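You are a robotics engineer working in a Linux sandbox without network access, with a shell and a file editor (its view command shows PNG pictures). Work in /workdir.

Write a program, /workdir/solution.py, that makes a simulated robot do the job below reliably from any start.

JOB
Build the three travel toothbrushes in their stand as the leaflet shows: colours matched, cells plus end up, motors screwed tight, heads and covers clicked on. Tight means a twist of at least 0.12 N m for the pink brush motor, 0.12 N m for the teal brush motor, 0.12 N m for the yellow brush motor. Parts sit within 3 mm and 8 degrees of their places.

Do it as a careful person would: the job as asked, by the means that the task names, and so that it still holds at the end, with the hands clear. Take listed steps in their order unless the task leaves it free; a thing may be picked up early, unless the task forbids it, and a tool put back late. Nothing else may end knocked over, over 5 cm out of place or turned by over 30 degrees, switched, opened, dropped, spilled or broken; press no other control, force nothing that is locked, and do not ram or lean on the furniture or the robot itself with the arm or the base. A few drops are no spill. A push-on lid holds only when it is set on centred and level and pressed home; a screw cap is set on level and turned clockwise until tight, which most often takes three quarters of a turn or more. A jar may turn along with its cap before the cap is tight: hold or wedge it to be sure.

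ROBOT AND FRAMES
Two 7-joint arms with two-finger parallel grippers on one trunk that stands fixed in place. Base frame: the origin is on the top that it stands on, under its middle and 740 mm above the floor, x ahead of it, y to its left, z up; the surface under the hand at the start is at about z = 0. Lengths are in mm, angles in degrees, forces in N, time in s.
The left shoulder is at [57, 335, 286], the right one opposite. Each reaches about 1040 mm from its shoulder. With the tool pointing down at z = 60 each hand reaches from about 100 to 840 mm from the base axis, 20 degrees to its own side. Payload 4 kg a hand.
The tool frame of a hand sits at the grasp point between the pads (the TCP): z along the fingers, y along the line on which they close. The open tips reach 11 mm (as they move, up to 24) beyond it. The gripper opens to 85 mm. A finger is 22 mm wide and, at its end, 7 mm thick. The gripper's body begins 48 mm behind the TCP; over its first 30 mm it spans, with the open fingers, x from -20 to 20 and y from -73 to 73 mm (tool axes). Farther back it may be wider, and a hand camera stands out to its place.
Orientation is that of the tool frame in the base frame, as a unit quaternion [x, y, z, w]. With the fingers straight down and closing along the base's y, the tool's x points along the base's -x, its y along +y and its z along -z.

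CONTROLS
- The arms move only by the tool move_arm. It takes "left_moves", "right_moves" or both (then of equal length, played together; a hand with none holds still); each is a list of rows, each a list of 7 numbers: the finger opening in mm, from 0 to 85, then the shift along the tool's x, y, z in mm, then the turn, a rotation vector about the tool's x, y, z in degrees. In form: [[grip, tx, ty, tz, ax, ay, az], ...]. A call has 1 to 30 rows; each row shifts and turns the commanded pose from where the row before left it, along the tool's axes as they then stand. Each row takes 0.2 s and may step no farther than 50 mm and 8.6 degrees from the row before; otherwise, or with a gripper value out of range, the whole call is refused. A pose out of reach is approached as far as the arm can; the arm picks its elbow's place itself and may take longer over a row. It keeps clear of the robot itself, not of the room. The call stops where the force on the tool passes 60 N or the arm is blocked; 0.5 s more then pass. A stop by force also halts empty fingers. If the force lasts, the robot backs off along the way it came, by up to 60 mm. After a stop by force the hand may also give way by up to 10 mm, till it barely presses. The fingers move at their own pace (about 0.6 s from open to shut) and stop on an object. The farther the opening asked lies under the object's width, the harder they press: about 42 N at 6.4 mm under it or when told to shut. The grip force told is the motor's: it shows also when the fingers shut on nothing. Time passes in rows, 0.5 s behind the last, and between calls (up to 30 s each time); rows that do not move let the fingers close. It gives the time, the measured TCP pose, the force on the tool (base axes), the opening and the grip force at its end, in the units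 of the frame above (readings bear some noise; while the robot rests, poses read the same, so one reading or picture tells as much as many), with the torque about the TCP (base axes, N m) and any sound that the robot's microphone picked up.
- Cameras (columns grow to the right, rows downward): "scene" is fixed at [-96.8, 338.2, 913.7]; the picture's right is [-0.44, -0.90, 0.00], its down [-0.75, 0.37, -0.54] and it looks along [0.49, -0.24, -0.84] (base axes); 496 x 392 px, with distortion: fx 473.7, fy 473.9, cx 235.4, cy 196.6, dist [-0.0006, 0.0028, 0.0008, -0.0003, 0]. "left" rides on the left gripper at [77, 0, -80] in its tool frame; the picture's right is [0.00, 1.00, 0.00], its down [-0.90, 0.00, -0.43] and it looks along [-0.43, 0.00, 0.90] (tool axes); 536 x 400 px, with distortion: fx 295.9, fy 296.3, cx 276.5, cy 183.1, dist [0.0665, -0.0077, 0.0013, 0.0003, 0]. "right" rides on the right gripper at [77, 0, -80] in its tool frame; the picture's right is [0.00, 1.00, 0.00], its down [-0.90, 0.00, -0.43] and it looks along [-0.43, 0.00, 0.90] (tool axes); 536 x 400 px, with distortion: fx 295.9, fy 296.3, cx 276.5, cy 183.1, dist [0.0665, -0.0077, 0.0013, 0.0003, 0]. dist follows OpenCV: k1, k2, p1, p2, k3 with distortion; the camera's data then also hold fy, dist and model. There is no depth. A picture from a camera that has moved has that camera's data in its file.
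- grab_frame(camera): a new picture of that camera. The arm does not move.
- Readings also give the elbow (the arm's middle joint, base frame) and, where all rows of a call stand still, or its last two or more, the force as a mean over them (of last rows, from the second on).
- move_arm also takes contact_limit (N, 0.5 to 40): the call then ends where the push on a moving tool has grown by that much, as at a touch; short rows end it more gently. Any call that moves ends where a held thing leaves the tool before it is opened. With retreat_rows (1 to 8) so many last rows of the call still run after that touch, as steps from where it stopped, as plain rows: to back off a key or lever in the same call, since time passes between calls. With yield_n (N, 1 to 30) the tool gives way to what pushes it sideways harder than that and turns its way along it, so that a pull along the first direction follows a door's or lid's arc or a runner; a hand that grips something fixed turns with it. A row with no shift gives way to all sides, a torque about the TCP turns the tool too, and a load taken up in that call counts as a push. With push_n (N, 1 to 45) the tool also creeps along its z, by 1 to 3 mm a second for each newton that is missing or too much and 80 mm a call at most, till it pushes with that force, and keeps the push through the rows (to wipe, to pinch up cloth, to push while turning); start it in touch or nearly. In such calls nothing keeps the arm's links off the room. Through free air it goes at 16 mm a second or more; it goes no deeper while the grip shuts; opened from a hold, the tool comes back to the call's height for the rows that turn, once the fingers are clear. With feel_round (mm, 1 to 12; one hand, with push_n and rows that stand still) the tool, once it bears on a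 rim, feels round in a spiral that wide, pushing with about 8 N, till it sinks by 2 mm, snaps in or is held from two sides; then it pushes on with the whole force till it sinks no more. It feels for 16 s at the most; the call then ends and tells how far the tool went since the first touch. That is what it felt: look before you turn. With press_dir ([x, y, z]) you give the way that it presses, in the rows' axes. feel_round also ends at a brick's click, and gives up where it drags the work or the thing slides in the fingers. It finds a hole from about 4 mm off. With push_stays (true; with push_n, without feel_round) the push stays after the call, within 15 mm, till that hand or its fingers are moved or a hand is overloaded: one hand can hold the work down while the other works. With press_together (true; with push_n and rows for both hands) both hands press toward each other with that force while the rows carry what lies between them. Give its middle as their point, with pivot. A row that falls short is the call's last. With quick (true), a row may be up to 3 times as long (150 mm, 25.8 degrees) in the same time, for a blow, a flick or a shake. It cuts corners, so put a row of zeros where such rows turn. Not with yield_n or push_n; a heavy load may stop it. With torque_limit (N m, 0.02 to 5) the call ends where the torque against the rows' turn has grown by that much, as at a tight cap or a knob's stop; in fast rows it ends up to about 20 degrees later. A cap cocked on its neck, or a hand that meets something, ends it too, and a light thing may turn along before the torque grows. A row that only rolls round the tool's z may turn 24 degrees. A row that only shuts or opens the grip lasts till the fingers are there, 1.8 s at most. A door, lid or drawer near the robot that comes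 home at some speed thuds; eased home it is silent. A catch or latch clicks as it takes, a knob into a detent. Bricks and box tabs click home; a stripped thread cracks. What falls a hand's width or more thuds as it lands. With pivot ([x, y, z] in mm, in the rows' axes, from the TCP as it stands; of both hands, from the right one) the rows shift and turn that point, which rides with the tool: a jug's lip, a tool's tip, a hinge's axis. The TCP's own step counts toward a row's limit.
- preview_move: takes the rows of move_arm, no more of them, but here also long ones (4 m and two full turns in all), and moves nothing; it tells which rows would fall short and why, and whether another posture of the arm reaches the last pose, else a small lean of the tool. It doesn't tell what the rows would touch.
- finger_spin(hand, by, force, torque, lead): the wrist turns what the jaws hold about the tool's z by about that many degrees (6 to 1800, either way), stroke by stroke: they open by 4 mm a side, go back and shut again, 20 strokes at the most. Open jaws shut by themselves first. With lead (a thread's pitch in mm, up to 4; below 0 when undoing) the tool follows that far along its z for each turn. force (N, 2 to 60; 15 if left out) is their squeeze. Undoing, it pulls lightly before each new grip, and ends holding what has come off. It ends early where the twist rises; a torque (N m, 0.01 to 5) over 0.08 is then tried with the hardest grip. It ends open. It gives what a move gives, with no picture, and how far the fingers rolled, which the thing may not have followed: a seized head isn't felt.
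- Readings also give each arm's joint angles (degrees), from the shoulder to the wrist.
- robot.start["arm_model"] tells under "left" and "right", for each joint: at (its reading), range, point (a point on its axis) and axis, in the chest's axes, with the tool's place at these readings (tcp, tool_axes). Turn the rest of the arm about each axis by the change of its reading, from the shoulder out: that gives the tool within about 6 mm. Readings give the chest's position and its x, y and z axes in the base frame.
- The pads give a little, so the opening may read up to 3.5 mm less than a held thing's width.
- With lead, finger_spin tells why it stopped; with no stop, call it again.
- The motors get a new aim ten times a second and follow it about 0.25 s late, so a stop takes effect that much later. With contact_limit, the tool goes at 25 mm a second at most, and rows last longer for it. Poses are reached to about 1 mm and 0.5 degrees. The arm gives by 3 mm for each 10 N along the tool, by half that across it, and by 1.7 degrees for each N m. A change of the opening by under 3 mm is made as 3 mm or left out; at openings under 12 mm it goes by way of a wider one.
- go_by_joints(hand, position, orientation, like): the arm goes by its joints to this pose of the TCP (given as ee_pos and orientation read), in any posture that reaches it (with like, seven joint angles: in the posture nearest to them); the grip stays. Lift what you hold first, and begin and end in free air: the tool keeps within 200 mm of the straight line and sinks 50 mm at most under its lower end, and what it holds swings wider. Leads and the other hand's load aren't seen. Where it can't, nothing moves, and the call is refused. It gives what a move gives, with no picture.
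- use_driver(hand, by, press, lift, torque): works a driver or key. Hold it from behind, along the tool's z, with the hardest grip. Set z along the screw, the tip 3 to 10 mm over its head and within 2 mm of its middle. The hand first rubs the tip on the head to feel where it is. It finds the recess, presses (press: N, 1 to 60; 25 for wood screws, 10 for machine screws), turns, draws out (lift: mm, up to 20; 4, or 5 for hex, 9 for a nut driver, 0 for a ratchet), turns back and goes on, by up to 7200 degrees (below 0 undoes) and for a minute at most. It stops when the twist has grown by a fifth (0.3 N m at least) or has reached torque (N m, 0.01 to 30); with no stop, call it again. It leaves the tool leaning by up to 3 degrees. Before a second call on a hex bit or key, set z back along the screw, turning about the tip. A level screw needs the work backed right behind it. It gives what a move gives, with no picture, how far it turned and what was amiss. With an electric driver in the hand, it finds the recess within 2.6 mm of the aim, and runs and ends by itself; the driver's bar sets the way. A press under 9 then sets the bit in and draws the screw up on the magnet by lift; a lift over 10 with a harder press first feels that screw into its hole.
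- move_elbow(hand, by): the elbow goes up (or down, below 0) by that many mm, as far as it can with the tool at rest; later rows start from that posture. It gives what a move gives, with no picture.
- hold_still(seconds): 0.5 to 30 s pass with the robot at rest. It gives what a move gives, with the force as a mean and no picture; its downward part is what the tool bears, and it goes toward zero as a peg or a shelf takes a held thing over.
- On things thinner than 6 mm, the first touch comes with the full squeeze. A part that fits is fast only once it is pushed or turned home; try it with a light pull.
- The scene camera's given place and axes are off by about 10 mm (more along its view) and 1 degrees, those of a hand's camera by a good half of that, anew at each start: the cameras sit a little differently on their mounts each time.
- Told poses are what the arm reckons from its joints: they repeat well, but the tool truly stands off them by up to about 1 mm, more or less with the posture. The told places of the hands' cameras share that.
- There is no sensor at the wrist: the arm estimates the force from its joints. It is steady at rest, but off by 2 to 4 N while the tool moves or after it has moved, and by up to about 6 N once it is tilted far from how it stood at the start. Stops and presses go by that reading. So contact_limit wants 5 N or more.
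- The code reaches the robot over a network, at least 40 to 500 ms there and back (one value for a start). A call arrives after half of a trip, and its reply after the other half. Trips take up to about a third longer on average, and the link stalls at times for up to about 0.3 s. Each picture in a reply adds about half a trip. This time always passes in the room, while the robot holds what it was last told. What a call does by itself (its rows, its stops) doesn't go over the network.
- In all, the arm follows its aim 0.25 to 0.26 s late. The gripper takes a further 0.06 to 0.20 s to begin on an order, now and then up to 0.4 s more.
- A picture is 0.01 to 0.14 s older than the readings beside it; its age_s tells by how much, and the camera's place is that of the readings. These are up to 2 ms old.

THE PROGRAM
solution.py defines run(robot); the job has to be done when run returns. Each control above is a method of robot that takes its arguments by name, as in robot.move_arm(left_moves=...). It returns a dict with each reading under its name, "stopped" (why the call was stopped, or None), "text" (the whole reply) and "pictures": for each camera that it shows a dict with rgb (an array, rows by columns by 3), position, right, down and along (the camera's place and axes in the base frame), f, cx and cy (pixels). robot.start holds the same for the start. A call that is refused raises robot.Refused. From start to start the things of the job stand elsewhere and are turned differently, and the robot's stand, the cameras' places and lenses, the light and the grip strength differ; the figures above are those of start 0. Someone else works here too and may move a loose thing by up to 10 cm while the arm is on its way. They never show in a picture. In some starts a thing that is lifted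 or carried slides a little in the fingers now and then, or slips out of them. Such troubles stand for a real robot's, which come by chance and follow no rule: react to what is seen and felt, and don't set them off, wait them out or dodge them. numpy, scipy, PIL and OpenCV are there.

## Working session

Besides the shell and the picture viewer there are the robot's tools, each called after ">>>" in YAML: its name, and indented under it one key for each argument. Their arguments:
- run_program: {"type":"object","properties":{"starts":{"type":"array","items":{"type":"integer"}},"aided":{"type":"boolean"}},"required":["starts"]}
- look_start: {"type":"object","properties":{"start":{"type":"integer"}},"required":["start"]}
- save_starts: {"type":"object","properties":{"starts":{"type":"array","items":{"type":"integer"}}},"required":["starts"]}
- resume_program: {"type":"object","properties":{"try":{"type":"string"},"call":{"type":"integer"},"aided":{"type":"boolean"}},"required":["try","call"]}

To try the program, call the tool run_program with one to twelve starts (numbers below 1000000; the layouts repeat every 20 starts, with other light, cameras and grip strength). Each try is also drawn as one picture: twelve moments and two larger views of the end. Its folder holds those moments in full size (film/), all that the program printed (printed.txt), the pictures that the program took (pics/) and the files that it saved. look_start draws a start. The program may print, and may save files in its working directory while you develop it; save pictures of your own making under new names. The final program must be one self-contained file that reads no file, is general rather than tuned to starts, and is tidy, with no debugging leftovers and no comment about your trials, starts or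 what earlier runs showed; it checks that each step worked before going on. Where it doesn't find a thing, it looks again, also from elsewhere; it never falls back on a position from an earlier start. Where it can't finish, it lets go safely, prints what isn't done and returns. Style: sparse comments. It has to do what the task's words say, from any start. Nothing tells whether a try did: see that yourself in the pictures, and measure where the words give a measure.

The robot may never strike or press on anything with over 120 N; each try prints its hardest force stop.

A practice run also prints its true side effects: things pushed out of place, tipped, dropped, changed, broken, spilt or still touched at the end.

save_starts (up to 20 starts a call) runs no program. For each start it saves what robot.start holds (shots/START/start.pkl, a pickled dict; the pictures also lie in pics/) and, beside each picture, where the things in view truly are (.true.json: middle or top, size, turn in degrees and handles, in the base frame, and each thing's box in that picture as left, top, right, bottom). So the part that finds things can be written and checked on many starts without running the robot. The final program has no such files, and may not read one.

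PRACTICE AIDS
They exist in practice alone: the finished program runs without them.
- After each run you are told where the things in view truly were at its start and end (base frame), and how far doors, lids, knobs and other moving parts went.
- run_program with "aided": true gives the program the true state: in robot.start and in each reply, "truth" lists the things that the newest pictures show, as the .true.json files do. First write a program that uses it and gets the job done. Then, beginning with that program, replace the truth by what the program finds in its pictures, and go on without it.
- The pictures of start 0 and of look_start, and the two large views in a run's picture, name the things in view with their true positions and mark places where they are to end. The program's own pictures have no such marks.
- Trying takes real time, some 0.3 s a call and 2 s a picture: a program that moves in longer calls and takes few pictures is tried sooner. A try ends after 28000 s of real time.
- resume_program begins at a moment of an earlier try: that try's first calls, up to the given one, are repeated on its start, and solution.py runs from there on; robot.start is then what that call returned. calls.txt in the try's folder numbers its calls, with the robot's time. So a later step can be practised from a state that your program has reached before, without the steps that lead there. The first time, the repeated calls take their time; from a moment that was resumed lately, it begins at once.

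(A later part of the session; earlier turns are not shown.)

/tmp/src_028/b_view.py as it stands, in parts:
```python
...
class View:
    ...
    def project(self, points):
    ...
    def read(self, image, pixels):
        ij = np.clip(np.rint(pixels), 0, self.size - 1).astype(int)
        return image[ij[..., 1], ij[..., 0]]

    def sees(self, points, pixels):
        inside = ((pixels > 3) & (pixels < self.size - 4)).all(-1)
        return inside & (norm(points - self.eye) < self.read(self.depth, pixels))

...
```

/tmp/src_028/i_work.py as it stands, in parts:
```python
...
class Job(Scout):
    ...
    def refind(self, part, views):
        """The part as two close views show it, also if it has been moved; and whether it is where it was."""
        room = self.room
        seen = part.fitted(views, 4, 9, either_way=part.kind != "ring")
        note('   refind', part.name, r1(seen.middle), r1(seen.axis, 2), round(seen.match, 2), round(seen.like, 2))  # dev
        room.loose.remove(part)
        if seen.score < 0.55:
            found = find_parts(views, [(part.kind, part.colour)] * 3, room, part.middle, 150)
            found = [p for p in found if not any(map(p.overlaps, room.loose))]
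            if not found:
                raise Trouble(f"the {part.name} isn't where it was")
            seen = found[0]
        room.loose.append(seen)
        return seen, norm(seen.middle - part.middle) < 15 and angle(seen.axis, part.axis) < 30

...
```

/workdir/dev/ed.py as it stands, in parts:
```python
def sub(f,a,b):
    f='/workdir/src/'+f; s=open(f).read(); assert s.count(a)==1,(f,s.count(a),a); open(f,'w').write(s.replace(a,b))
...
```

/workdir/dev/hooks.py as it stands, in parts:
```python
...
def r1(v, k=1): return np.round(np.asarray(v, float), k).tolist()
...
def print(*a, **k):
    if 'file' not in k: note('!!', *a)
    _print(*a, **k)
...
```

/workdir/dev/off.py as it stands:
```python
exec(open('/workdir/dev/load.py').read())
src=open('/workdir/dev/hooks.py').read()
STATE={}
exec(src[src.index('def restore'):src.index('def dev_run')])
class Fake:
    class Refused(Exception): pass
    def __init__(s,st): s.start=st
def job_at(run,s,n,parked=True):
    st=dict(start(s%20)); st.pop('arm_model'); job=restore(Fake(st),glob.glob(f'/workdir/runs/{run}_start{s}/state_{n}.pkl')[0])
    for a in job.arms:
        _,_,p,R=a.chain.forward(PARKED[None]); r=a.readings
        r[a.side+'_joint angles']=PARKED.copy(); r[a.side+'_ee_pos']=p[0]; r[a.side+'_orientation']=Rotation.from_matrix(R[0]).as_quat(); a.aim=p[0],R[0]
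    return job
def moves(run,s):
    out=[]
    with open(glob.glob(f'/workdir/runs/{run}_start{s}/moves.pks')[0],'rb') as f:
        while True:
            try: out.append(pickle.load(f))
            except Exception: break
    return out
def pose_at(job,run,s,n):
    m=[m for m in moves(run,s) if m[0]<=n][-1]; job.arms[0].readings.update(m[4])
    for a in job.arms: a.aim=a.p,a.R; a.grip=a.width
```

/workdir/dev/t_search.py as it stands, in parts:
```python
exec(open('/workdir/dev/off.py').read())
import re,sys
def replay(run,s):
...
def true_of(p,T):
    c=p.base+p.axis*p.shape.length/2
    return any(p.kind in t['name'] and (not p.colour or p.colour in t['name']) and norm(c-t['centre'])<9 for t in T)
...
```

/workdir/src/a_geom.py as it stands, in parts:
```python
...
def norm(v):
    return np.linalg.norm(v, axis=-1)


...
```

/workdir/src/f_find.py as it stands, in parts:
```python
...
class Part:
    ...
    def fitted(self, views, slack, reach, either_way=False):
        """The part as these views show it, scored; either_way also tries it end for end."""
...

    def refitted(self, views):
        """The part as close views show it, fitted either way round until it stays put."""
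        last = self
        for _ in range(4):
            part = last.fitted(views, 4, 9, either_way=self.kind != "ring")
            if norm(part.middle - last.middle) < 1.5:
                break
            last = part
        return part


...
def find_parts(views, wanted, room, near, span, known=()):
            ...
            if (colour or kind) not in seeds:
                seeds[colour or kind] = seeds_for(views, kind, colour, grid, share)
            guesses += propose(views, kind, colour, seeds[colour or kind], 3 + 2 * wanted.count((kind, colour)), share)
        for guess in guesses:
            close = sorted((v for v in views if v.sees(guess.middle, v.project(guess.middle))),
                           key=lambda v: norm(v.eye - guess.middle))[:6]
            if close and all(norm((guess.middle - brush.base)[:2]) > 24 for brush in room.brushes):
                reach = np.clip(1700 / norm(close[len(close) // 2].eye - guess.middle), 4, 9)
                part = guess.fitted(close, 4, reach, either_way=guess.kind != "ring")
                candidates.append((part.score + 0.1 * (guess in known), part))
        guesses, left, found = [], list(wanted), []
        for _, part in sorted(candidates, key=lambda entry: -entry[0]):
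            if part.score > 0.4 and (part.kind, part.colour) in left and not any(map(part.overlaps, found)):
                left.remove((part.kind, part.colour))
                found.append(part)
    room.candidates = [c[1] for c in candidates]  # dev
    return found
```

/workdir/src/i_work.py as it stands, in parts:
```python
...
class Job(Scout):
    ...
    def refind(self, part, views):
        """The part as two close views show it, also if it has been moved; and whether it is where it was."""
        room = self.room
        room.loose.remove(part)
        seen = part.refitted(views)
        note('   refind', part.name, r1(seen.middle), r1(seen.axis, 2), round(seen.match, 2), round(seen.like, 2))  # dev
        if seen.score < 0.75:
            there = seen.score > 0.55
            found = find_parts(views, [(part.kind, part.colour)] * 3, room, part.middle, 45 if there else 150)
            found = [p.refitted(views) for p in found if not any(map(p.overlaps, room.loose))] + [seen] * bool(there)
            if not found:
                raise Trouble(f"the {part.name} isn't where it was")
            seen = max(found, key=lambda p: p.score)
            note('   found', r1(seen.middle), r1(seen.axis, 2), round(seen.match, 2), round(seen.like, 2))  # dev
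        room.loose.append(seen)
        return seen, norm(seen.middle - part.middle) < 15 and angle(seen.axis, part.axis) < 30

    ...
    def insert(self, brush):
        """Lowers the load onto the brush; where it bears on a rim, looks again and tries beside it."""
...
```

```bash
cd /workdir && cat > /tmp/e9.py <<'EOF'
import sys; sys.path.insert(0,'/workdir/dev')
from ed import *
sub('f_find.py', '''    def refitted(self, views):
        """The part as close views show it, fitted either way round until it stays put."""''', '''    def refitted(self, views, reach=9):
        """The part fitted either way round, again and again until it stays put."""''')
sub('f_find.py', '''last.fitted(views, 4, 9, either_way''', '''last.fitted(views, 4, reach, either_way''')
sub('f_find.py', '''guess.fitted(close, 4, reach, either_way=guess.kind != "ring")''', '''guess.refitted(close, reach)''')
sub('i_work.py', '''[p.refitted(views) for p in found if not''', '''[p for p in found if not''')
EOF
python3 /tmp/e9.py; cat > /tmp/t51.py <<'EOF'
__name__='x'
exec(open('/workdir/dev/t_search.py').read())
for a in sys.argv[1:]:
    t=time.time(); run,s=a.split('_'); job,V,T,old=replay(run,int(s)); room=job.room
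    found=room.loose
    rest=[p for p in sorted(room.candidates,key=lambda p:-p.score) if not any(map(p.overlaps,found))]
    f=lambda p:f"{p.name}{r1(p.middle,0)} {p.score:.2f}{'T' if true_of(p,T) else ''}"
    print(a,len(found),round(time.time()-t),'weakest',f(min(found,key=lambda p:p.score)),'changed',[f(p) for p in found if not any(o.kind==p.kind and norm(o.middle-p.middle)<6 and o.axis@p.axis>0 for o in old)],'rest',[f(p) for p in rest[:1]],flush=True)
EOF
export OMP_NUM_THREADS=1; (python3 /tmp/t51.py 030_114 030_116 030_117 030_118 030_121 030_122 030_126 030_128 030_135 028_119 > /tmp/o1 2>&1 &  python3 /tmp/t51.py 029_120 029_125 029_124 029_103 029_109 029_110 029_111 029_112 029_113 028_102 > /tmp/o2 2>&1; wait); cat /tmp/o1 /tmp/o2
```

```text
030_114 18 27 weakest ring[681.0, 32.0, 18.0] 0.67T changed [] rest ['ring[29.0, -441.0, 2.0] 0.28']
030_116 18 29 weakest ring[580.0, -22.0, 18.0] 0.66T changed ['cell[264.0, 143.0, 24.0] 0.72T'] rest []
030_117 18 26 weakest cell[881.0, 145.0, 26.0] 0.50 changed ['teal cover[727.0, -185.0, 14.0] 0.66T', 'cell[881.0, 145.0, 26.0] 0.50'] rest ['ring[-162.0, 19.0, 2.0] 0.18']
030_118 18 29 weakest cell[689.0, -36.0, 33.0] 0.68T changed [] rest ['pink head[-37.0, 92.0, -2.0] 0.43']
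030_121 18 31 weakest cell[216.0, -280.0, 25.0] 0.70T changed [] rest ['cell[864.0, 180.0, 30.0] 0.26']
030_122 18 31 weakest teal motor[255.0, 291.0, 27.0] 0.47 changed ['teal motor[255.0, 291.0, 27.0] 0.47'] rest []
030_126 18 29 weakest pink head[161.0, 17.0, 29.0] 0.62T changed [] rest []
030_128 18 32 weakest teal head[223.0, -142.0, 28.0] 0.55T changed [] rest ['ring[454.0, -531.0, 2.0] 0.30']
030_135 18 33 weakest teal head[252.0, -185.0, 28.0] 0.60T changed [] rest ['yellow motor[247.0, -57.0, 23.0] 0.37']
028_119 18 29 weakest teal cover[-2.0, -128.0, 16.0] 0.70T changed [] rest []
029_120 18 29 weakest teal cover[406.0, -55.0, 12.0] 0.68T changed [] rest ['cell[-99.0, -240.0, 24.0] 0.29']
029_125 18 27 weakest teal cover[111.0, -117.0, 13.0] 0.69T changed [] rest ['teal head[257.0, 149.0, 47.0] 0.37']
029_124 18 28 weakest teal head[97.0, 33.0, 27.0] 0.66T changed [] rest ['cell[-91.0, -233.0, 24.0] 0.25']
029_103 18 27 weakest pink cover[653.0, -113.0, 13.0] 0.62T changed [] rest ['ring[-146.0, 42.0, 1.0] 0.24']
029_109 18 30 weakest yellow cover[201.0, -70.0, 23.0] 0.67 changed ['yellow cover[201.0, -70.0, 23.0] 0.67'] rest []
029_110 18 29 weakest ring[334.0, 153.0, 18.0] 0.62T changed [] rest ['teal cover[585.0, -569.0, 17.0] 0.44']
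029_111 18 28 weakest teal head[102.0, 16.0, 29.0] 0.65T changed [] rest []
029_112 18 30 weakest teal head[122.0, 4.0, 28.0] 0.65T changed [] rest ['ring[940.0, -77.0, 2.0] 0.24']
029_113 18 31 weakest teal head[723.0, 78.0, 28.0] 0.66T changed [] rest ['ring[-201.0, 36.0, 2.0] 0.14']
028_102 18 30 weakest cell[545.0, 143.0, 24.0] 0.71T changed [] rest ['cell[-18.0, -54.0, 24.0] 0.34']
```

```bash
cd /workdir && cat > /tmp/t55.py <<'EOF'
__name__='x'
exec(open('/workdir/dev/t_search.py').read())
tiles=[]
for run,s,kind,col,tgt in (('030',117,'cell',None,(48,-182,25)),('029',109,'cover','yellow',(201,-70,20)),('030',122,'motor','teal',(256,300,13))):
    job,V,T,old=replay(run,s); room=job.room
    print(s,[(r1(p.middle,0),r1(p.axis,2),round(p.match,2),round(p.like,2)) for p in room.candidates if (p.kind,p.colour)==(kind,col)])
    print('   old',[(r1(p.middle,0),r1(p.axis,2)) for p in old if (p.kind,p.colour)==(kind,col)])
    print('   true',{(tuple(t['centre']),t['tilt'],t['yaw']) for t in T if kind in t['name'] and (not col or col in t['name'])})
    tgt=np.array(tgt,float); row=[]
    close=sorted((v for v in V if (abs(v.project(tgt)-v.size/2)<v.size/2).all()),key=lambda v:norm(v.eye-tgt))[:8]
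    for v in close:
        u=v.project(tgt).astype(int); im=cv2.copyMakeBorder(v.rgb[:,:,::-1],60,60,60,60,0)[u[1]:u[1]+120,u[0]:u[0]+120]
        im=cv2.resize(im,(160,160)); cv2.putText(im,f"{norm(v.eye-tgt):.0f} {int(v.sees(tgt,v.project(tgt)))}",(2,12),0,0.4,(0,0,255)); row.append(im)
    tiles.append(np.hstack(row+[np.zeros((160,160,3),np.uint8)]*(8-len(row))))
cv2.imwrite('/tmp/a.png',np.vstack(tiles))
EOF
python3 /tmp/t55.py
```

```text
117 [([48.0, -182.0, 26.0], [0.05, 0.01, 1.0], 0.88, 0.66), ([134.0, -176.0, 25.0], [0.04, -0.01, 1.0], 0.92, 0.72), ([881.0, 145.0, 26.0], [-0.01, 0.0, 1.0], 1.0, 0.0)]
   old [([312.0, -79.0, 24.0], [0.01, -0.01, 1.0]), ([134.0, -176.0, 25.0], [0.03, -0.01, 1.0]), ([48.0, -182.0, 26.0], [0.04, 0.01, 1.0])]
   true {((313.0, -79.0, 25.0), 0, 132.0), ((134.0, -176.0, 25.0), 0, 161.0), ((48.0, -182.0, 25.0), 0, 161.0)}
109 [([232.0, -32.0, 50.0], [0.07, 0.06, 1.0], 0.12, 0.36), ([582.0, 115.0, 44.0], [0.02, -0.03, 1.0], 0.4, 0.5), ([201.0, -70.0, 23.0], [-0.18, -0.98, 0.0], 0.64, 0.7), ([208.0, -59.0, 18.0], [-0.4, -0.92, -0.0], 0.31, 0.52), ([217.0, -39.0, 12.0], [-0.81, -0.59, 0.09], 0.22, 0.27)]
   old [([204.0, -71.0, 20.0], [0.27, 0.96, -0.05])]
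   true set()
122 [([85.0, 4.0, 29.0], [-0.02, 0.01, 1.0], 0.26, 0.24), ([255.0, 291.0, 27.0], [0.08, 0.02, 1.0], 0.45, 0.49), ([465.0, 93.0, 22.0], [-0.0, 0.02, 1.0], 0.97, 0.5), ([465.0, 93.0, 23.0], [-0.0, 0.01, 1.0], 0.98, 0.51), ([242.0, 207.0, 22.0], [0.0, 0.05, 1.0], 0.47, 0.45)]
   old [([254.0, 291.0, 22.0], [-0.03, 0.01, -1.0])]
   true {((258.0, 310.0, 13.0), 90, 74.0)}
```

View /tmp/a.png

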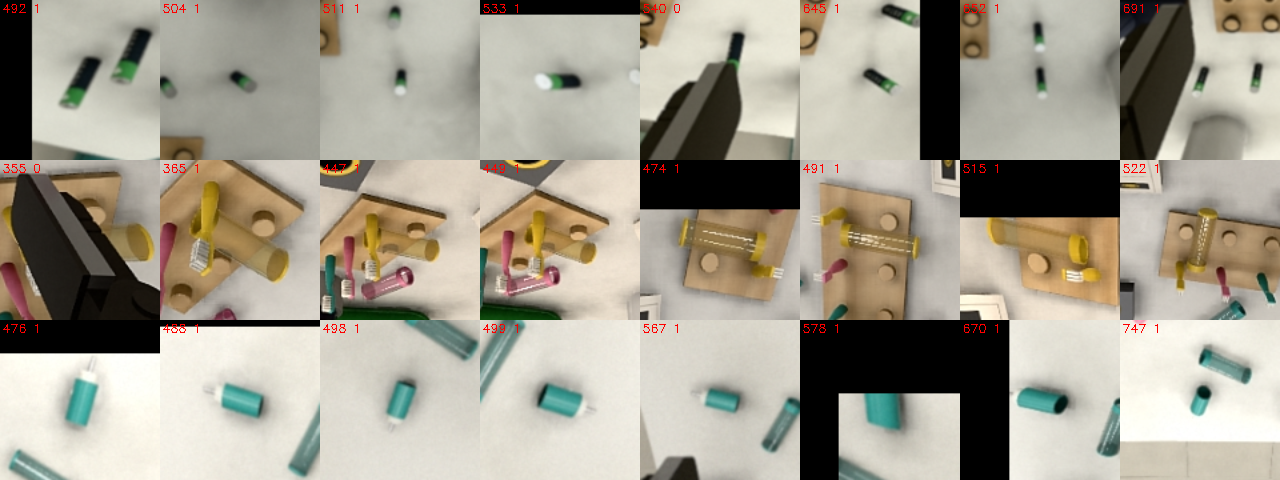

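```bash
cd /workdir; ls; ls src dev; wc -l src/*.py; cat dev/final.sh dev/build.sh
```

```text
__pycache__
dev
pics
runs
shots
solution.py
src
src_old
start0
view
dev:
build.sh
cal0.py
common.py
data.py
ed.py
exp.sh
final.sh
hooks.py
lab.py
lg.sh
lib0.py
load.py
m0.npy
meas.py
mont.py
off.py
replay.py
sheet.py
t_col.py
t_find.py
t_fit.py
t_gauge.py
t_kin.py
t_search.py
t_slide.py
tab.py
twist.py
z.py

src:
a_geom.py
b_view.py
c_fit.py
d_kin.py
e_body.py
f_find.py
g_arm.py
h_job.py
i_work.py
   85 src/a_geom.py
  121 src/b_view.py
  215 src/c_fit.py
   90 src/d_kin.py
   77 src/e_body.py
  379 src/f_find.py
  370 src/g_arm.py
  158 src/h_job.py
  504 src/i_work.py
 1999 total
#!/bin/bash
cd /workdir; cat src/[a-z]*.py | grep -v '# dev$' > solution.py; python3 -m py_compile solution.py
python3 - <<'PY'
import ast,collections,re
src=open('/workdir/solution.py').read(); t=ast.parse(src)
print(len(src.splitlines()),'lines; long:',[(i+1,len(l)) for i,l in enumerate(src.splitlines()) if len(l)>120])
loads=collections.Counter([n.id for n in ast.walk(t) if isinstance(n,ast.Name) and isinstance(n.ctx,ast.Load)]+[n.attr for n in ast.walk(t) if isinstance(n,ast.Attribute) and isinstance(n.ctx,ast.Load)])
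defs={n.name for n in ast.walk(t) if isinstance(n,(ast.FunctionDef,ast.ClassDef))}|{n.attr for n in ast.walk(t) if isinstance(n,ast.Attribute) and isinstance(n.ctx,ast.Store)}|{x.id for n in t.body if isinstance(n,ast.Assign) for x in ast.walk(n) if isinstance(x,ast.Name) and isinstance(x.ctx,ast.Store)}
print('unused:',sorted(d for d in defs if not loads[d] and not d.startswith('__')))
import builtins
glob={n.name for n in t.body if isinstance(n,(ast.FunctionDef,ast.ClassDef))}|{x.id for n in t.body if isinstance(n,ast.Assign) for x in ast.walk(n) if isinstance(x,ast.Name) and isinstance(x.ctx,ast.Store)}|{(a.asname or a.name) for n in t.body if isinstance(n,(ast.Import,ast.ImportFrom)) for a in n.names}|set(dir(builtins))
tops=[n for n in t.body if isinstance(n,ast.FunctionDef)]+[m for n in t.body if isinstance(n,ast.ClassDef) for m in n.body if isinstance(m,ast.FunctionDef)]
for f in tops:
    st={n.id for n in ast.walk(f) if isinstance(n,ast.Name) and isinstance(n.ctx,ast.Store)}|{a.arg for a in ast.walk(f) if isinstance(a,ast.arg)}|{n.name for n in ast.walk(f) if isinstance(n,(ast.FunctionDef,ast.ExceptHandler)) and n is not f and n.name}
    ld={n.id for n in ast.walk(f) if isinstance(n,ast.Name) and isinstance(n.ctx,ast.Load)}
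    if st-ld-{'_','self'}: print('  unused local',f.name,st-ld-{'_','self'})
    if ld-st-glob: print('  UNDEFINED',f.name,ld-st-glob)
PY
#!/bin/bash
# usage: build.sh "args of dev_run"
cd /workdir; (cat src/[a-z]*.py dev/hooks.py; echo "def run(robot): dev_run(robot, $1)") > solution.py; python3 -m py_compile solution.py
```

```bash
cd /workdir; cat src/f_find.py
```

```text
# ---------------------------------------------------------------- finding the stand and the furniture

DECK = 24.0
PITCH = 70.0
COLLAR = (DECK - 0.1, 19.0, DECK, 19.0, "own")


class Stand:
    """Where the stand is: the middle of its top, its heading, and its sockets' colours along that."""

    def __init__(self, middle, yaw, order):
        self.middle, self.yaw, self.order = np.array(middle, float), yaw, order

    def socket(self, colour):
        return self.middle + (self.order.index(colour) - 1) * PITCH * heading(self.yaw)

    def under(self, points):
        return (abs((points - self.middle) @ turn(UP, self.yaw))[..., :2] < (108, 30)).all(-1)

    def spheres(self):
        local = lattice(np.linspace(-104, 104, 36), np.linspace(-26, 26, 9), [-4])
        return balls(self.middle + local @ turn(UP, self.yaw).T, 4.5)


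def find_stand(views, near, span):
    """The best row of three coloured rings at the height of the stand's top, and its score."""
    axis = np.arange(-span, span + 1, 2.0)
    grid = lattice(near[0] + axis, near[1] + axis, [DECK])
    r = norm(lattice(*[np.arange(-26, 27, 2)] * 2)).reshape(27, 27)
    ring, rim = (r > 14) & (r < 19), (r > 22) & (r < 26)
    maps = {c: cv2.filter2D(agreed(views, c, grid).reshape(len(axis), -1), -1, ring / ring.sum() - rim / rim.sum())
            for c in COLOURS}
    yaws = np.arange(0, 180, 1.5)
    best = (-1.0, None)
    for order in itertools.permutations(COLOURS):
        cells = np.argsort(-maps[order[1]].ravel())[:150]
        ij = np.stack(np.divmod(cells, len(axis)))[:, :, None]
        step = heading(yaws).T[:2, None] * PITCH / 2
        each = np.array([map_coordinates(maps[c], ij + k * step, order=1) for k, c in zip((-1, 0, 1), order)])
        score = (each.min(0) + each.mean(0)) / 2
        i, j = np.unravel_index(score.argmax(), score.shape)
        if score[i, j] > best[0]:
            best = (score[i, j], Stand(grid[cells[i]], yaws[j], order))
    return best


def calibrate(views, stand, mount):
    """How a hand's camera truly sits, from its views of the stand; also the stand and the misfit in pixels."""
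    seen = []
    for view in views:
        score, here = find_stand([view.remount(mount)], stand.middle, 120)
        for colour in stand.order:
            guess = (here if score > 0.3 and norm(here.middle - stand.middle) < 25 else stand).socket(colour)
            spread = (4, 4, 0.04 * norm(view.eye - guess), 0, 0, 0)
            fit = Fit([view], SHAPES["socket"], colour, guess, UP, spread, reach=5)
            if fit.match > 0.7 and fit.count > 100:
                seen += [(view, colour, points - fit.base, pixels, normals) for points, pixels, normals in fit.edges]
    if len({id(s[0]) for s in seen}) < 2:
        return mount, stand, np.inf

    def misfit(x):
        now = Stand(x[6:9], x[9], stand.order)
        gaps = [((view.remount(x[:6]).project(now.socket(colour) + offsets) - pixels) * normals).sum(1)
                for view, colour, offsets, pixels, normals in seen]
        return np.concatenate(gaps + [x[:3] / 0.8, x[3:6] / 5, [(x[8] - DECK) * 2]])

    x = np.r_[mount, stand.middle, stand.yaw]
    for scale in (2.0, 0.3):
        x = least_squares(misfit, x, loss="soft_l1", f_scale=scale).x
    return x[:6], Stand(x[6:9], x[9], stand.order), float(np.percentile(abs(misfit(x)), 85))


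def matched_points(views):
    """Points in the room, from features that two views share."""
    sift, features, found = cv2.SIFT_create(contrastThreshold=0.02), [], [np.zeros((0, 3))]
    for view in views:
        grey = np.uint8(255 * np.clip(view.hsv[2] / 1.1, 0, 1))
        keys, words = sift.detectAndCompute(grey, np.uint8(view.depth > 0))
        if len(keys) > 1:
            features.append((view.eye, view.rays([k.pt for k in keys]), unit(np.sqrt(words))))
    for (eye_a, rays_a, words_a), (eye_b, rays_b, words_b) in itertools.combinations(features, 2):
        base = eye_b - eye_a
        likeness = words_a @ words_b.T
        likeness[abs(unit(np.cross(base, rays_a)) @ rays_b.T) > 0.012] = 0
        first, second = np.argsort(-likeness, 1)[:, :2].T
        rows = np.arange(len(first))
        best, other = likeness[rows, first], likeness[rows, second]
        a, b = rays_a, rays_b[first]
        cos = (a * b).sum(1)
        far_a = (a @ base - cos * (b @ base)) / (1 - cos ** 2 + 1e-9)
        far_b = cos * far_a - b @ base
        good = (best > 0.9) & (1 - best < 0.6 * (1 - other)) & (cos < 0.985) & (np.minimum(far_a, far_b) > 100)
        found.append((eye_a + far_a[:, None] * a + eye_b + far_b[:, None] * b)[good] / 2)
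    return np.vstack(found)


def find_leaflet(views):
    """The corners of the leaflet on its easel (foot, foot, top, top), or None."""
    points = matched_points(views)
    points = points[(points[:, 2] > 45) & (points[:, 2] < 380) & (norm(points[:, :2]) > 150)]
    if len(points) < 60:
        return None
    a, b, c = points[np.random.default_rng(0).integers(len(points), size=(3, 600))]
    normals = unit(np.cross(b - a, c - a))
    on = (abs(points @ normals.T - (a * normals).sum(1)) < 6) & (norm(normals[:, :2]) > 0.6)
    on = on[:, on.sum(0).argmax()]
    if on.sum() < max(60, 0.3 * len(points)):
        return None
    for _ in range(3):
        middle = points[on].mean(0)
        normal = np.linalg.svd(points[on] - middle, full_matrices=False)[2][2]
        on = abs((points - middle) @ normal) < 7
    along, rise = across(normal)
    ends = np.percentile((points[on] - middle) @ along, (0.5, 99.5)) + (-25, 25)
    heights = np.array([0, np.percentile(points[on, 2], 99.5) + 22])
    return np.array([middle + s * along + (z - middle[2]) / rise[2] * rise for z in heights for s in ends])


def slab(corners, radius):
    """Spheres that fill a four-cornered sheet."""
    a, b, c, _ = corners
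    st = lattice(*[np.linspace(0, 1, int(norm(e - a) / radius) + 2) for e in (b, c)])
    return balls(a + st @ [b - a, c - a], radius)


def ground_map(views, names, z, share, step):
    """The table's grid, and how much of these colours it has at a height."""
    xs, ys = np.arange(-250, 1050, step), np.arange(-750, 750, step)
    grid = lattice(xs, ys, [z]).reshape(len(xs), len(ys), 3)
    return grid, agreed(views, names, grid, share)


def opened(mask, size):
    disc = cv2.getStructuringElement(cv2.MORPH_ELLIPSE, (size, size))
    return cv2.morphologyEx(np.uint8(mask), cv2.MORPH_OPEN, disc)


def find_clutter(views):
    """Spheres over whatever big dark or green things stand on the table."""
    grid, low = ground_map(views, "black green", 15, 0.5, 10)
    solid = opened((low > 0.5) & (ground_map(views, "black green", 45, 0.5, 10)[1] > 0.5), 6)
    feet = grid[::2, ::2][cv2.dilate(solid, np.ones((2, 2)))[::2, ::2] > 0]
    return balls(np.concatenate([feet + z * UP for z in (5, 35, 65)]), 22.0)


class Board:
    """A wooden tray with two rows of three pegs."""
    top = 8.0

    def __init__(self, middle, yaw):
        self.middle, self.R = at(middle, 0), turn(UP, yaw)
        self.pegs = self.middle + lattice([-58, 0, 58], [-26, 26], [0]) @ self.R.T

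    def under(self, points):
        return (abs((points - self.middle) @ self.R)[..., :2] < (84, 49)).all(-1)

    def spheres(self):
        top = lattice(np.linspace(-80, 80, 24), np.linspace(-45, 45, 14), [4])
        return balls(self.middle + top @ self.R.T, 4.5)


def find_boards(views):
    grid, wood = ground_map(views, "wood", 8, 0.8, 2)
    count, labels = cv2.connectedComponents(opened(cv2.blur(wood, (5, 5)) > 0.45, 17))
    boards = []
    for k in range(1, count):
        middle, (a, b), yaw = cv2.minAreaRect(np.float32(grid[labels == k][:, :2]))
        if 130 < max(a, b) < 200 and 70 < min(a, b) < 125:
            boards.append(Board(middle, yaw + 90 * (a < b)))
    return boards


# ---------------------------------------------------------------- finding the parts

class Part:
    """A part of a brush: the middle of its lower end and its axis, as last seen."""

    def __init__(self, kind, colour, base, axis, score=0.0):
        self.kind, self.colour, self.shape = kind, colour, SHAPES[kind]
        self.base, self.axis, self.score = base, axis, score
        self.name = f"{colour} {kind}" if colour else kind

    @property
    def middle(self):
        return self.base + self.shape.middle * self.axis

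    @property
    def lying(self):
        return abs(self.axis[2]) < 0.7

    def spheres(self):
        if self.kind == "ring":
            return balls(circle(self.base, self.axis, 2, 11, 16)[0], 3.0)
        out = [np.zeros((0, 4))]
        for h0, r0, h1, r1, _ in self.shape.cones:
            r = max(r0, r1)
            ends = np.clip([h0, h1], 0.6 * r, self.shape.length - 0.6 * r)
            out.append(rod(*(self.base + h * self.axis for h in ends), r))
        return np.vstack(out)

    def moved(self, p, R):
        return Part(self.kind, self.colour, p + R @ self.base, R @ self.axis)

    def overlaps(self, other):
        a, b = self.spheres(), other.spheres()
        return (norm(a[:, None, :3] - b[:, :3]) < 0.6 * (a[:, 3:] + b[:, 3])).any()

    def fitted(self, views, slack, reach, either_way=False):
        """The part as these views show it, scored; either_way also tries it end for end."""
        found = []
        for way in (1, -1)[:1 + either_way]:
            tilt = slack / 4
            fit = Fit(views, self.shape, self.colour, self.middle - way * self.shape.middle * self.axis,
                      way * self.axis, (slack, slack, slack / 4, tilt, tilt, 2 * slack), reach=reach)
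            part = Part(self.kind, self.colour, fit.base, fit.axis)
            part.match, part.like = fit.match, likeness(views, self.shape, self.colour, fit.base, fit.axis)
            part.score = (part.match + part.like) / 2 - 0.08 * (part.axis[2] < -0.7)
            found.append(part)
        if either_way and self.kind == "motor":
            return max(found, key=lambda p: p.score + 0.3 * shaft_shows(views, p.base, p.axis))
        return max(found, key=lambda p: p.score)

    def refitted(self, views, reach=9):
        """The part fitted either way round, again and again until it stays put."""
        last = self
        for _ in range(4):
            part = last.fitted(views, 4, reach, either_way=self.kind != "ring")
            if norm(part.middle - last.middle) < 1.5:
                break
            last = part
        return part


class Brush(Part):
    """What stands in one socket so far: its axis, and how high the lower end of each part sits."""

    def __init__(self, colour, socket):
        self.kind, self.colour, self.name = "brush", colour, f"{colour} brush"
        self.base, self.axis, self.heights = at(socket, 0), UP, {}

    shape = property(lambda self: Shape(self.cones(self.heights)))
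    top = property(lambda self: self.point(max(self.shape.length, DECK)))

    def point(self, height):
        return self.base + height * self.axis

    def cones(self, heights):
        return [(max(z + h0, DECK), r0, z + h1, r1, cue) for kind, z in heights.items()
                for h0, r0, h1, r1, cue in SHAPES[kind].cones if kind != "cell" or z + h1 > 63]

    def measure(self, views, doubt=None):
        """Takes the brush's place and lean from these views; a part in doubt may or may not be on it."""
        maybe = self.cones({doubt: HOLDS[doubt].seat} if doubt else {})
        sure = {kind: z for kind, z in self.heights.items() if kind != doubt}
        shape = Shape([], [(DECK,) + rim[1:] for rim in SHAPES["socket"].rims])
        if sure or doubt:
            bore = [(sure["handle"] + 58, 7.7, "dark", 1)] if sure and "motor" not in sure else []
            shape = Shape([COLLAR] + self.cones(sure), bore, [c[:4] + (None,) for c in maybe if c[4] != "clear"])
        lean = 1.2 * bool(sure)
        fit = Fit(views, shape, self.colour, self.base, unit(self.axis + UP), (4, 4, 0.5, lean, lean, 0),
                  reach=10, pivot=max(DECK, 1.6 * shape.middle))
        note('   measure', self.name, r1(fit.base + self.top[2] * fit.axis), r1(np.degrees(fit.axis[:2])), round(fit.match, 2), fit.count)  # dev
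        self.fit = fit  # dev
        if fit.match < 0.45 or fit.count < 30 or angle(fit.axis, UP) > 5:
            return False
        self.base, self.axis = fit.base - fit.base[2] * fit.axis, fit.axis
        return True

    def gauge(self, views, kind):
        """How high these views show a part to sit, or None if it isn't there."""
        z = HOLDS[kind].seat
        if kind == "cell":
            levels = np.arange(67, 110, 2.0)
            green = levels[agreed(views, "green", self.point(levels[:, None])) > 0.6]
            spots = circle(self.base, self.axis, 58, 3, 12)[0]
            shine = [view.read(view.hsv[2] * (1 - view.hsv[1]), view.project(spots)).mean() for view in views]
            note('   cell', r1(shine, 2), len(green))  # dev
            self.fit = shine, len(green)  # dev
            return green.max() - 48 if len(green) > 2 else z if np.mean(shine) > 0.2 else None
        rest = {other: height for other, height in self.heights.items() if other != kind}
        shape = Shape(self.cones({kind: z}), others=[COLLAR] + self.cones(rest))
        fit = Fit(views, shape, self.colour, self.base, self.axis, (1.5, 1.5, 4, 1.2, 1.2, 0), pivot=z)
        note('   gauge', kind, round(z + fit.moved[2], 1), round(fit.match, 2), fit.count)  # dev
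        self.fit = fit  # dev
        return z + fit.moved[2] if fit.match > (0.7 if kind == "ring" else 0.5) and fit.moved[2] > -4.5 else None


def probes(shape, colour):
    """Points from a part's middle that must show a colour (to some degree), and points that must not."""
    if shape is SHAPES["ring"]:
        def around(r):
            return circle(np.zeros(3), UP, 0, r, 12)[0]
        return [("dark", 0.7, around(12))], ("dark", np.vstack([around(5), around(18)]))
    inside, names = [], set()
    for h0, _, h1, _, cue in shape.cones:
        if cue and h1 - h0 > 5:
            name = colour if cue in ("own", "clear") else cue
            names.add(name)
            heights = np.arange(h0 + 3, h1 - 1, 5) - shape.middle
            inside.append((name, 0.4 if cue == "clear" else 0.8, lattice([0], [0], heights)))
    beside = [circle(np.zeros(3), UP, h * shape.middle, shape.radius + 6, 4)[0] for h in (-0.6, 0, 0.6)]
    ends = np.tile(lattice([0], [0], [-shape.middle - 8, shape.middle + 8]), (3, 1))
    return inside, (" ".join(names), np.vstack(beside + [ends]))


def propose(views, kind, colour, seeds, count, share):
    """The likeliest poses of a part that stands or lies on these points."""
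    shape = SHAPES[kind]
    axes = [UP] if kind == "ring" else [UP, -UP] + list(heading(np.arange(0, 360, 15.0)))
    frames = np.array([np.vstack([across(a), a]) for a in axes])
    rest = [shape.middle] if kind == "ring" else [shape.middle, shape.length - shape.middle] + [shape.radius] * 24
    inside, (names, outside) = probes(shape, colour)
    likely = []
    for chunk in (seeds[k:k + 600] for k in range(0, len(seeds), 600)):
        middles = chunk[:, None] + np.outer(rest, UP)
        shown = [ramp(agreed(views, name, middles[:, :, None] + points @ frames, share), 0, full)
                 for name, full, points in inside]
        score = np.concatenate(shown, 2).mean(2)
        if kind == "cell":
            score *= ramp(shown[-1].mean(2), 0, 0.35)
        i, j = np.nonzero(score > 0.45)
        if len(i):
            spill = agreed(views, names, middles[i, j, None] + outside @ frames[j]).mean(1)
            likely.append((middles[i, j], j, score[i, j] - spill))
    if not likely:
        return []
    middles, j, score = map(np.concatenate, zip(*likely))
    out = []
    while len(out) < count and score.max() > 0.35:
        k = score.argmax()
        out.append(Part(kind, colour, middles[k] - shape.middle * axes[j[k]], axes[j[k]], score[k]))
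        score[(norm(middles - middles[k]) < 18) & ((j < 2) == (j[k] < 2))] = 0
    return out


def seeds_for(views, kind, colour, grid, share):
    """The points of a square grid on the table at which a part of this look may rest."""
    if kind != "ring":
        return grid[agreed(views, colour or "dark green", grid + 6 * UP, share) > 0.2]
    ring = np.uint8(abs(norm(lattice(*[np.arange(-15, 16, 3)] * 2)) - 12) < 1.6).reshape(11, 11)
    seeds = []
    for level, allowed in ((grid, True), (grid + 9 * UP, grid[:, 2] == Board.top)):
        dark = agreed(views, "dark", level + 2 * UP, share).reshape(round(len(grid) ** 0.5), -1)
        seeds.append(level[(cv2.filter2D(dark, -1, ring / ring.sum()).ravel() > 0.15) & allowed])
    return np.vstack(seeds)


def find_parts(views, wanted, room, near, span, known=()):
    """The parts of a list of (kind, colour) that these views show within a square of the table.

    Parts that are known from before are preferred where they still fit. What isn't found at first
    is sought again as something that is hidden in many of the views.
    """
    axis = np.arange(-span, span + 1, 3.0)
    grid = lattice(near[0] + axis, near[1] + axis, [0])
    grid[:, 2] = room.floor(grid)
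    guesses, candidates, left = list(known), [], list(wanted)
    for share in (0.5, 1.0):
        seeds = {}
        for kind, colour in sorted(set(left), key=str):
            if (colour or kind) not in seeds:
                seeds[colour or kind] = seeds_for(views, kind, colour, grid, share)
            guesses += propose(views, kind, colour, seeds[colour or kind], 3 + 2 * wanted.count((kind, colour)), share)
        for guess in guesses:
            close = sorted((v for v in views if v.sees(guess.middle, v.project(guess.middle))),
                           key=lambda v: norm(v.eye - guess.middle))[:6]
            if close and all(norm((guess.middle - brush.base)[:2]) > 24 for brush in room.brushes):
                reach = np.clip(1700 / norm(close[len(close) // 2].eye - guess.middle), 4, 9)
                part = guess.refitted(close, reach)
                candidates.append((part.score + 0.1 * (guess in known), part))
        guesses, left, found = [], list(wanted), []
        for _, part in sorted(candidates, key=lambda entry: -entry[0]):
            if part.score > 0.4 and (part.kind, part.colour) in left and not any(map(part.overlaps, found)):
                left.remove((part.kind, part.colour))
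                found.append(part)
    room.candidates = [c[1] for c in candidates]  # dev
    return found
```

```bash
cd /workdir; cat src/h_job.py; cat /tmp/t51.py; cat /tmp/t55.py; cat dev/t_search.py
```

```text
# ---------------------------------------------------------------- getting to know the table

# Places and headings from which the left hand surveys the table; the right hand takes their mirror images.
LOOKOUTS = ((580, 130, 0), (580, 190, -90), (430, 130, 180), (200, 200, 180), (230, 220, -90), (330, 250, 90),
            (300, 150, 0))
STEPS = ("handle", "cell", "ring", "motor", "head", "cover")


def part_for(kind, brush):
    return kind, None if kind in ("cell", "ring") else brush.colour


class Scout:
    def __init__(self, robot):
        self.room, readings = Room(), dict(robot.start)
        self.arms = self.room.arms = [Arm(robot, side, self.room, readings) for side in ("left", "right")]
        self.room.busy = self.arms[0]
        self.surveys = 0
        self.mishaps = (Trouble, robot.Refused, ValueError)
        body = np.vstack([arm.spheres() for arm in self.arms])
        for normal, least in (((0, 1, 0), 400), ((0, -1, 0), 400), ((1, 0, 0), 720)):
            self.room.walls.append((np.array(normal, float), max(least, (body[:, :3] @ normal + body[:, 3]).max())))

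    arm = property(lambda self: self.room.busy)

    def willing(self):
        """The arms, the one at work first unless it has been balked more often."""
        return sorted(self.arms, key=lambda arm: (arm.balks, arm is not self.arm))

    def use(self, arm):
        for other in self.arms:
            if other is not arm:
                self.room.busy = other
                other.park()
        self.room.busy = arm
        return arm

    def survey(self):
        """Pictures of the whole table from both hands; each survey looks from other places."""
        rng, views = np.random.default_rng(self.surveys), []
        for arm in self.willing():
            self.use(arm).jaws(85)
            sign = np.sign(arm.chain.shoulder[1])
            left = list(np.array(LOOKOUTS) + bool(self.surveys) * rng.uniform(-1, 1, (len(LOOKOUTS), 3)) * (70, 70, 35))
            while left:
                poses = [(n, (x, sign * y, 400 + up), hand_frame(sign * yaw + off, lean),
                          abs(off) / 20 + up / 60 + lean / 15)
                         for n, (x, y, yaw) in enumerate(left)
                         for off, up, lean in itertools.product((-20, 0, 20), (0, 50), (0, 15))]
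                numbers, p, R, cost = map(np.array, zip(*poses))
                found = arm.options(p, R, cost, arm.q, least=self.room.headroom, pull=0.02)
                if not found:
                    break
                left.pop(numbers[found[0][2]])
                with suppress(Balk):
                    views.append(arm.look_from([option[1] for option in found]))
        self.surveys += 1
        return views

    def mask(self, views, *spheres):
        for view in views:
            view.remount(view.arm.mount).block(np.vstack((view.robot,) + spheres), view.hulls, margin=8)

    def furnish(self, views):
        """Finds the stand, the leaflet, the wall behind it and the clutter; tells whether it could."""
        room = self.room
        self.mask(views, mast())
        score, room.stand = max((find_stand([view], (380, 0), 380) for view in views),
                                key=lambda found: found[0], default=(0, None))
        if score < 0.25:
            return False
        for arm in self.arms:
            arm.mount = calibrate([v for v in views if v.arm is arm], room.stand, arm.mount)[0]
        self.mask(views, mast())
        leaflet = find_leaflet(views)
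        note('furnish', round(score, 2), leaflet is not None and r1(leaflet, 0))  # dev
        if leaflet is None:
            return False
        face = unit(np.cross(leaflet[1] - leaflet[0], leaflet[2] - leaflet[0]))
        sheet = slab(leaflet - 9 * face * np.sign(face[2]), 12.0)
        self.mask(views, mast(), sheet)
        room.fixtures = np.vstack([mast(), sheet, find_clutter(views)])
        back = heading(90.0 * round(bearing(leaflet[2] - leaflet[0]) / 90))
        room.walls = [(back, max((leaflet @ back).max() + 30, 400))]
        return True

    def circle_stand(self, arm, taken):
        """Pictures of the stand from all round, the hand turned otherwise than in those taken before."""
        views = []
        for ranges, slant in (((170, 220), 12), ((250,), 45)) * 3:
            found = arm.viewpoints(self.room.stand.middle, (), arm.q, ranges, slant, size=40)
            if found:
                costs, postures, _ = map(np.array, zip(*found))
                sides = arm.chain.forward(postures)[3][:, :, 1]
                alike = sum(np.maximum(sides @ view.told[:, 0], 0) ** 2 for view in taken + views)
                with suppress(Balk):
                    views.append(arm.look_from(postures[np.argsort(costs + 4 * alike)]))
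        return views

    def calibrate(self, arm, views):
        """Learns from the stand how a hand's camera sits; gives the pictures taken for that."""
        room, own, close = self.room, [view for view in views if view.arm is arm], []
        self.use(arm)
        for _ in range(3):
            close += self.circle_stand(arm, close)
            arm.mount, room.stand, misfit = calibrate(own + close, room.stand, arm.mount)
            note(arm.side, 'mount', r1(arm.mount, 2), r1(room.stand.middle, 2), r1(room.stand.yaw), round(misfit, 2))  # dev
            if misfit < 2:
                return close
        raise Trouble(f"the {arm.side} hand's pictures of the stand don't agree")

    def missing(self):
        """The parts that are neither on a brush nor in a hand."""
        wanted = [part_for(kind, brush) for brush in self.room.brushes for kind in STEPS if kind not in brush.heights]
        for arm in self.arms:
            if arm.load is not None:
                wanted.remove((arm.load.kind, arm.load.colour))
        return wanted

    def search(self, views):
        """Finds the boards and the loose parts in a survey's pictures."""
        room = self.room
        self.mask(views, room.fixtures, *(brush.spheres() for brush in room.brushes))
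        boards = find_boards(views)
        unseen = [old for old in room.boards if all(norm(old.middle - new.middle) > 130 for new in boards)]
        room.boards = boards + unseen
        wanted = self.missing()
        found = find_parts(views, wanted, room, (400, 0), 600, known=room.loose)
        for part in found:
            wanted.remove((part.kind, part.colour))
        room.loose = found + [p for p in room.loose if (p.kind, p.colour) in wanted and not any(map(p.overlaps, found))]
        note('search: boards', len(room.boards), 'missing', wanted, 'weak', [(p.name, round(p.score, 2)) for p in found if p.score < 0.6])  # dev

    def look_again(self):
        views = self.survey()
        self.mask(views, self.room.fixtures)
        score, stand = find_stand(views, self.room.stand.middle, 240)
        if score > 0.2 and norm(stand.middle - self.room.stand.middle) + abs(stand.yaw - self.room.stand.yaw) > 5:
            self.room.put_stand(stand)
        self.search(views)

    def prepare(self):
        room = self.room
        for arm in self.arms:
            arm.slide(at(arm.p, 400), rest=0)
        views = []
        while not self.furnish(views):
            if self.surveys > 2:
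                raise Trouble("the stand or the leaflet isn't to be seen")
            views += self.survey()
        room.headroom = 100.0
        for arm in self.arms[::-1]:
            views += self.calibrate(arm, views)
        room.brushes = [Brush(room.stand.order[k], room.stand.socket(room.stand.order[k])) for k in (1, 0, 2)]
        self.search(views)
        room.headroom = 82.0
__name__='x'
exec(open('/workdir/dev/t_search.py').read())
for a in sys.argv[1:]:
    t=time.time(); run,s=a.split('_'); job,V,T,old=replay(run,int(s)); room=job.room
    found=room.loose
    rest=[p for p in sorted(room.candidates,key=lambda p:-p.score) if not any(map(p.overlaps,found))]
    f=lambda p:f"{p.name}{r1(p.middle,0)} {p.score:.2f}{'T' if true_of(p,T) else ''}"
    print(a,len(found),round(time.time()-t),'weakest',f(min(found,key=lambda p:p.score)),'changed',[f(p) for p in found if not any(o.kind==p.kind and norm(o.middle-p.middle)<6 and o.axis@p.axis>0 for o in old)],'rest',[f(p) for p in rest[:1]],flush=True)
__name__='x'
exec(open('/workdir/dev/t_search.py').read())
tiles=[]
for run,s,kind,col,tgt in (('030',117,'cell',None,(48,-182,25)),('029',109,'cover','yellow',(201,-70,20)),('030',122,'motor','teal',(256,300,13))):
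    job,V,T,old=replay(run,s); room=job.room
    print(s,[(r1(p.middle,0),r1(p.axis,2),round(p.match,2),round(p.like,2)) for p in room.candidates if (p.kind,p.colour)==(kind,col)])
    print('   old',[(r1(p.middle,0),r1(p.axis,2)) for p in old if (p.kind,p.colour)==(kind,col)])
    print('   true',{(tuple(t['centre']),t['tilt'],t['yaw']) for t in T if kind in t['name'] and (not col or col in t['name'])})
    tgt=np.array(tgt,float); row=[]
    close=sorted((v for v in V if (abs(v.project(tgt)-v.size/2)<v.size/2).all()),key=lambda v:norm(v.eye-tgt))[:8]
    for v in close:
        u=v.project(tgt).astype(int); im=cv2.copyMakeBorder(v.rgb[:,:,::-1],60,60,60,60,0)[u[1]:u[1]+120,u[0]:u[0]+120]
        im=cv2.resize(im,(160,160)); cv2.putText(im,f"{norm(v.eye-tgt):.0f} {int(v.sees(tgt,v.project(tgt)))}",(2,12),0,0.4,(0,0,255)); row.append(im)
    tiles.append(np.hstack(row+[np.zeros((160,160,3),np.uint8)]*(8-len(row))))
cv2.imwrite('/tmp/a.png',np.vstack(tiles))
exec(open('/workdir/dev/off.py').read())
import re,sys
def replay(run,s):
    n=min(int(f.split('_')[-1][:-4]) for f in glob.glob(f'/workdir/runs/{run}_start{s}/state_*.pkl'))
    job=job_at(run,s,n); room=job.room; V=[]; T=[]
    for p in shots(run,s):
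        if p['n']>n: break
        v=view(p); arm=job.arms[p['side']=='right']; arm.readings.update(p['read']); v.arm=arm
        v.robot=np.vstack([arm.column]+[a.spheres() for a in job.arms if a is not arm]); V.append(v); T+=p['truth'] or []
    old=room.loose; room.loose=[]; room.boards=[]; job.search(V)
    return job,V,T,old
def true_of(p,T):
    c=p.base+p.axis*p.shape.length/2
    return any(p.kind in t['name'] and (not p.colour or p.colour in t['name']) and norm(c-t['centre'])<9 for t in T)
if __name__=='__main__':
  for a in sys.argv[1:]:
    run,s=a.split('_'); job,V,T,old=replay(run,int(s)); room=job.room
    found=room.loose
    rest=[p for p in sorted(room.candidates,key=lambda p:-p.score) if not any(map(p.overlaps,found))]
    f=lambda p:f"{p.name}{r1(p.middle,0)} {p.match:.2f}/{p.like:.2f}{'T' if true_of(p,T) else ''}"
    print(a,'weakest:',[f(p) for p in sorted(found,key=lambda p:p.score)[:2]],'\n     cells',[f(p) for p in found if p.kind=='cell'],'\n     rest',[f(p) for p in rest[:3]],flush=True)
```

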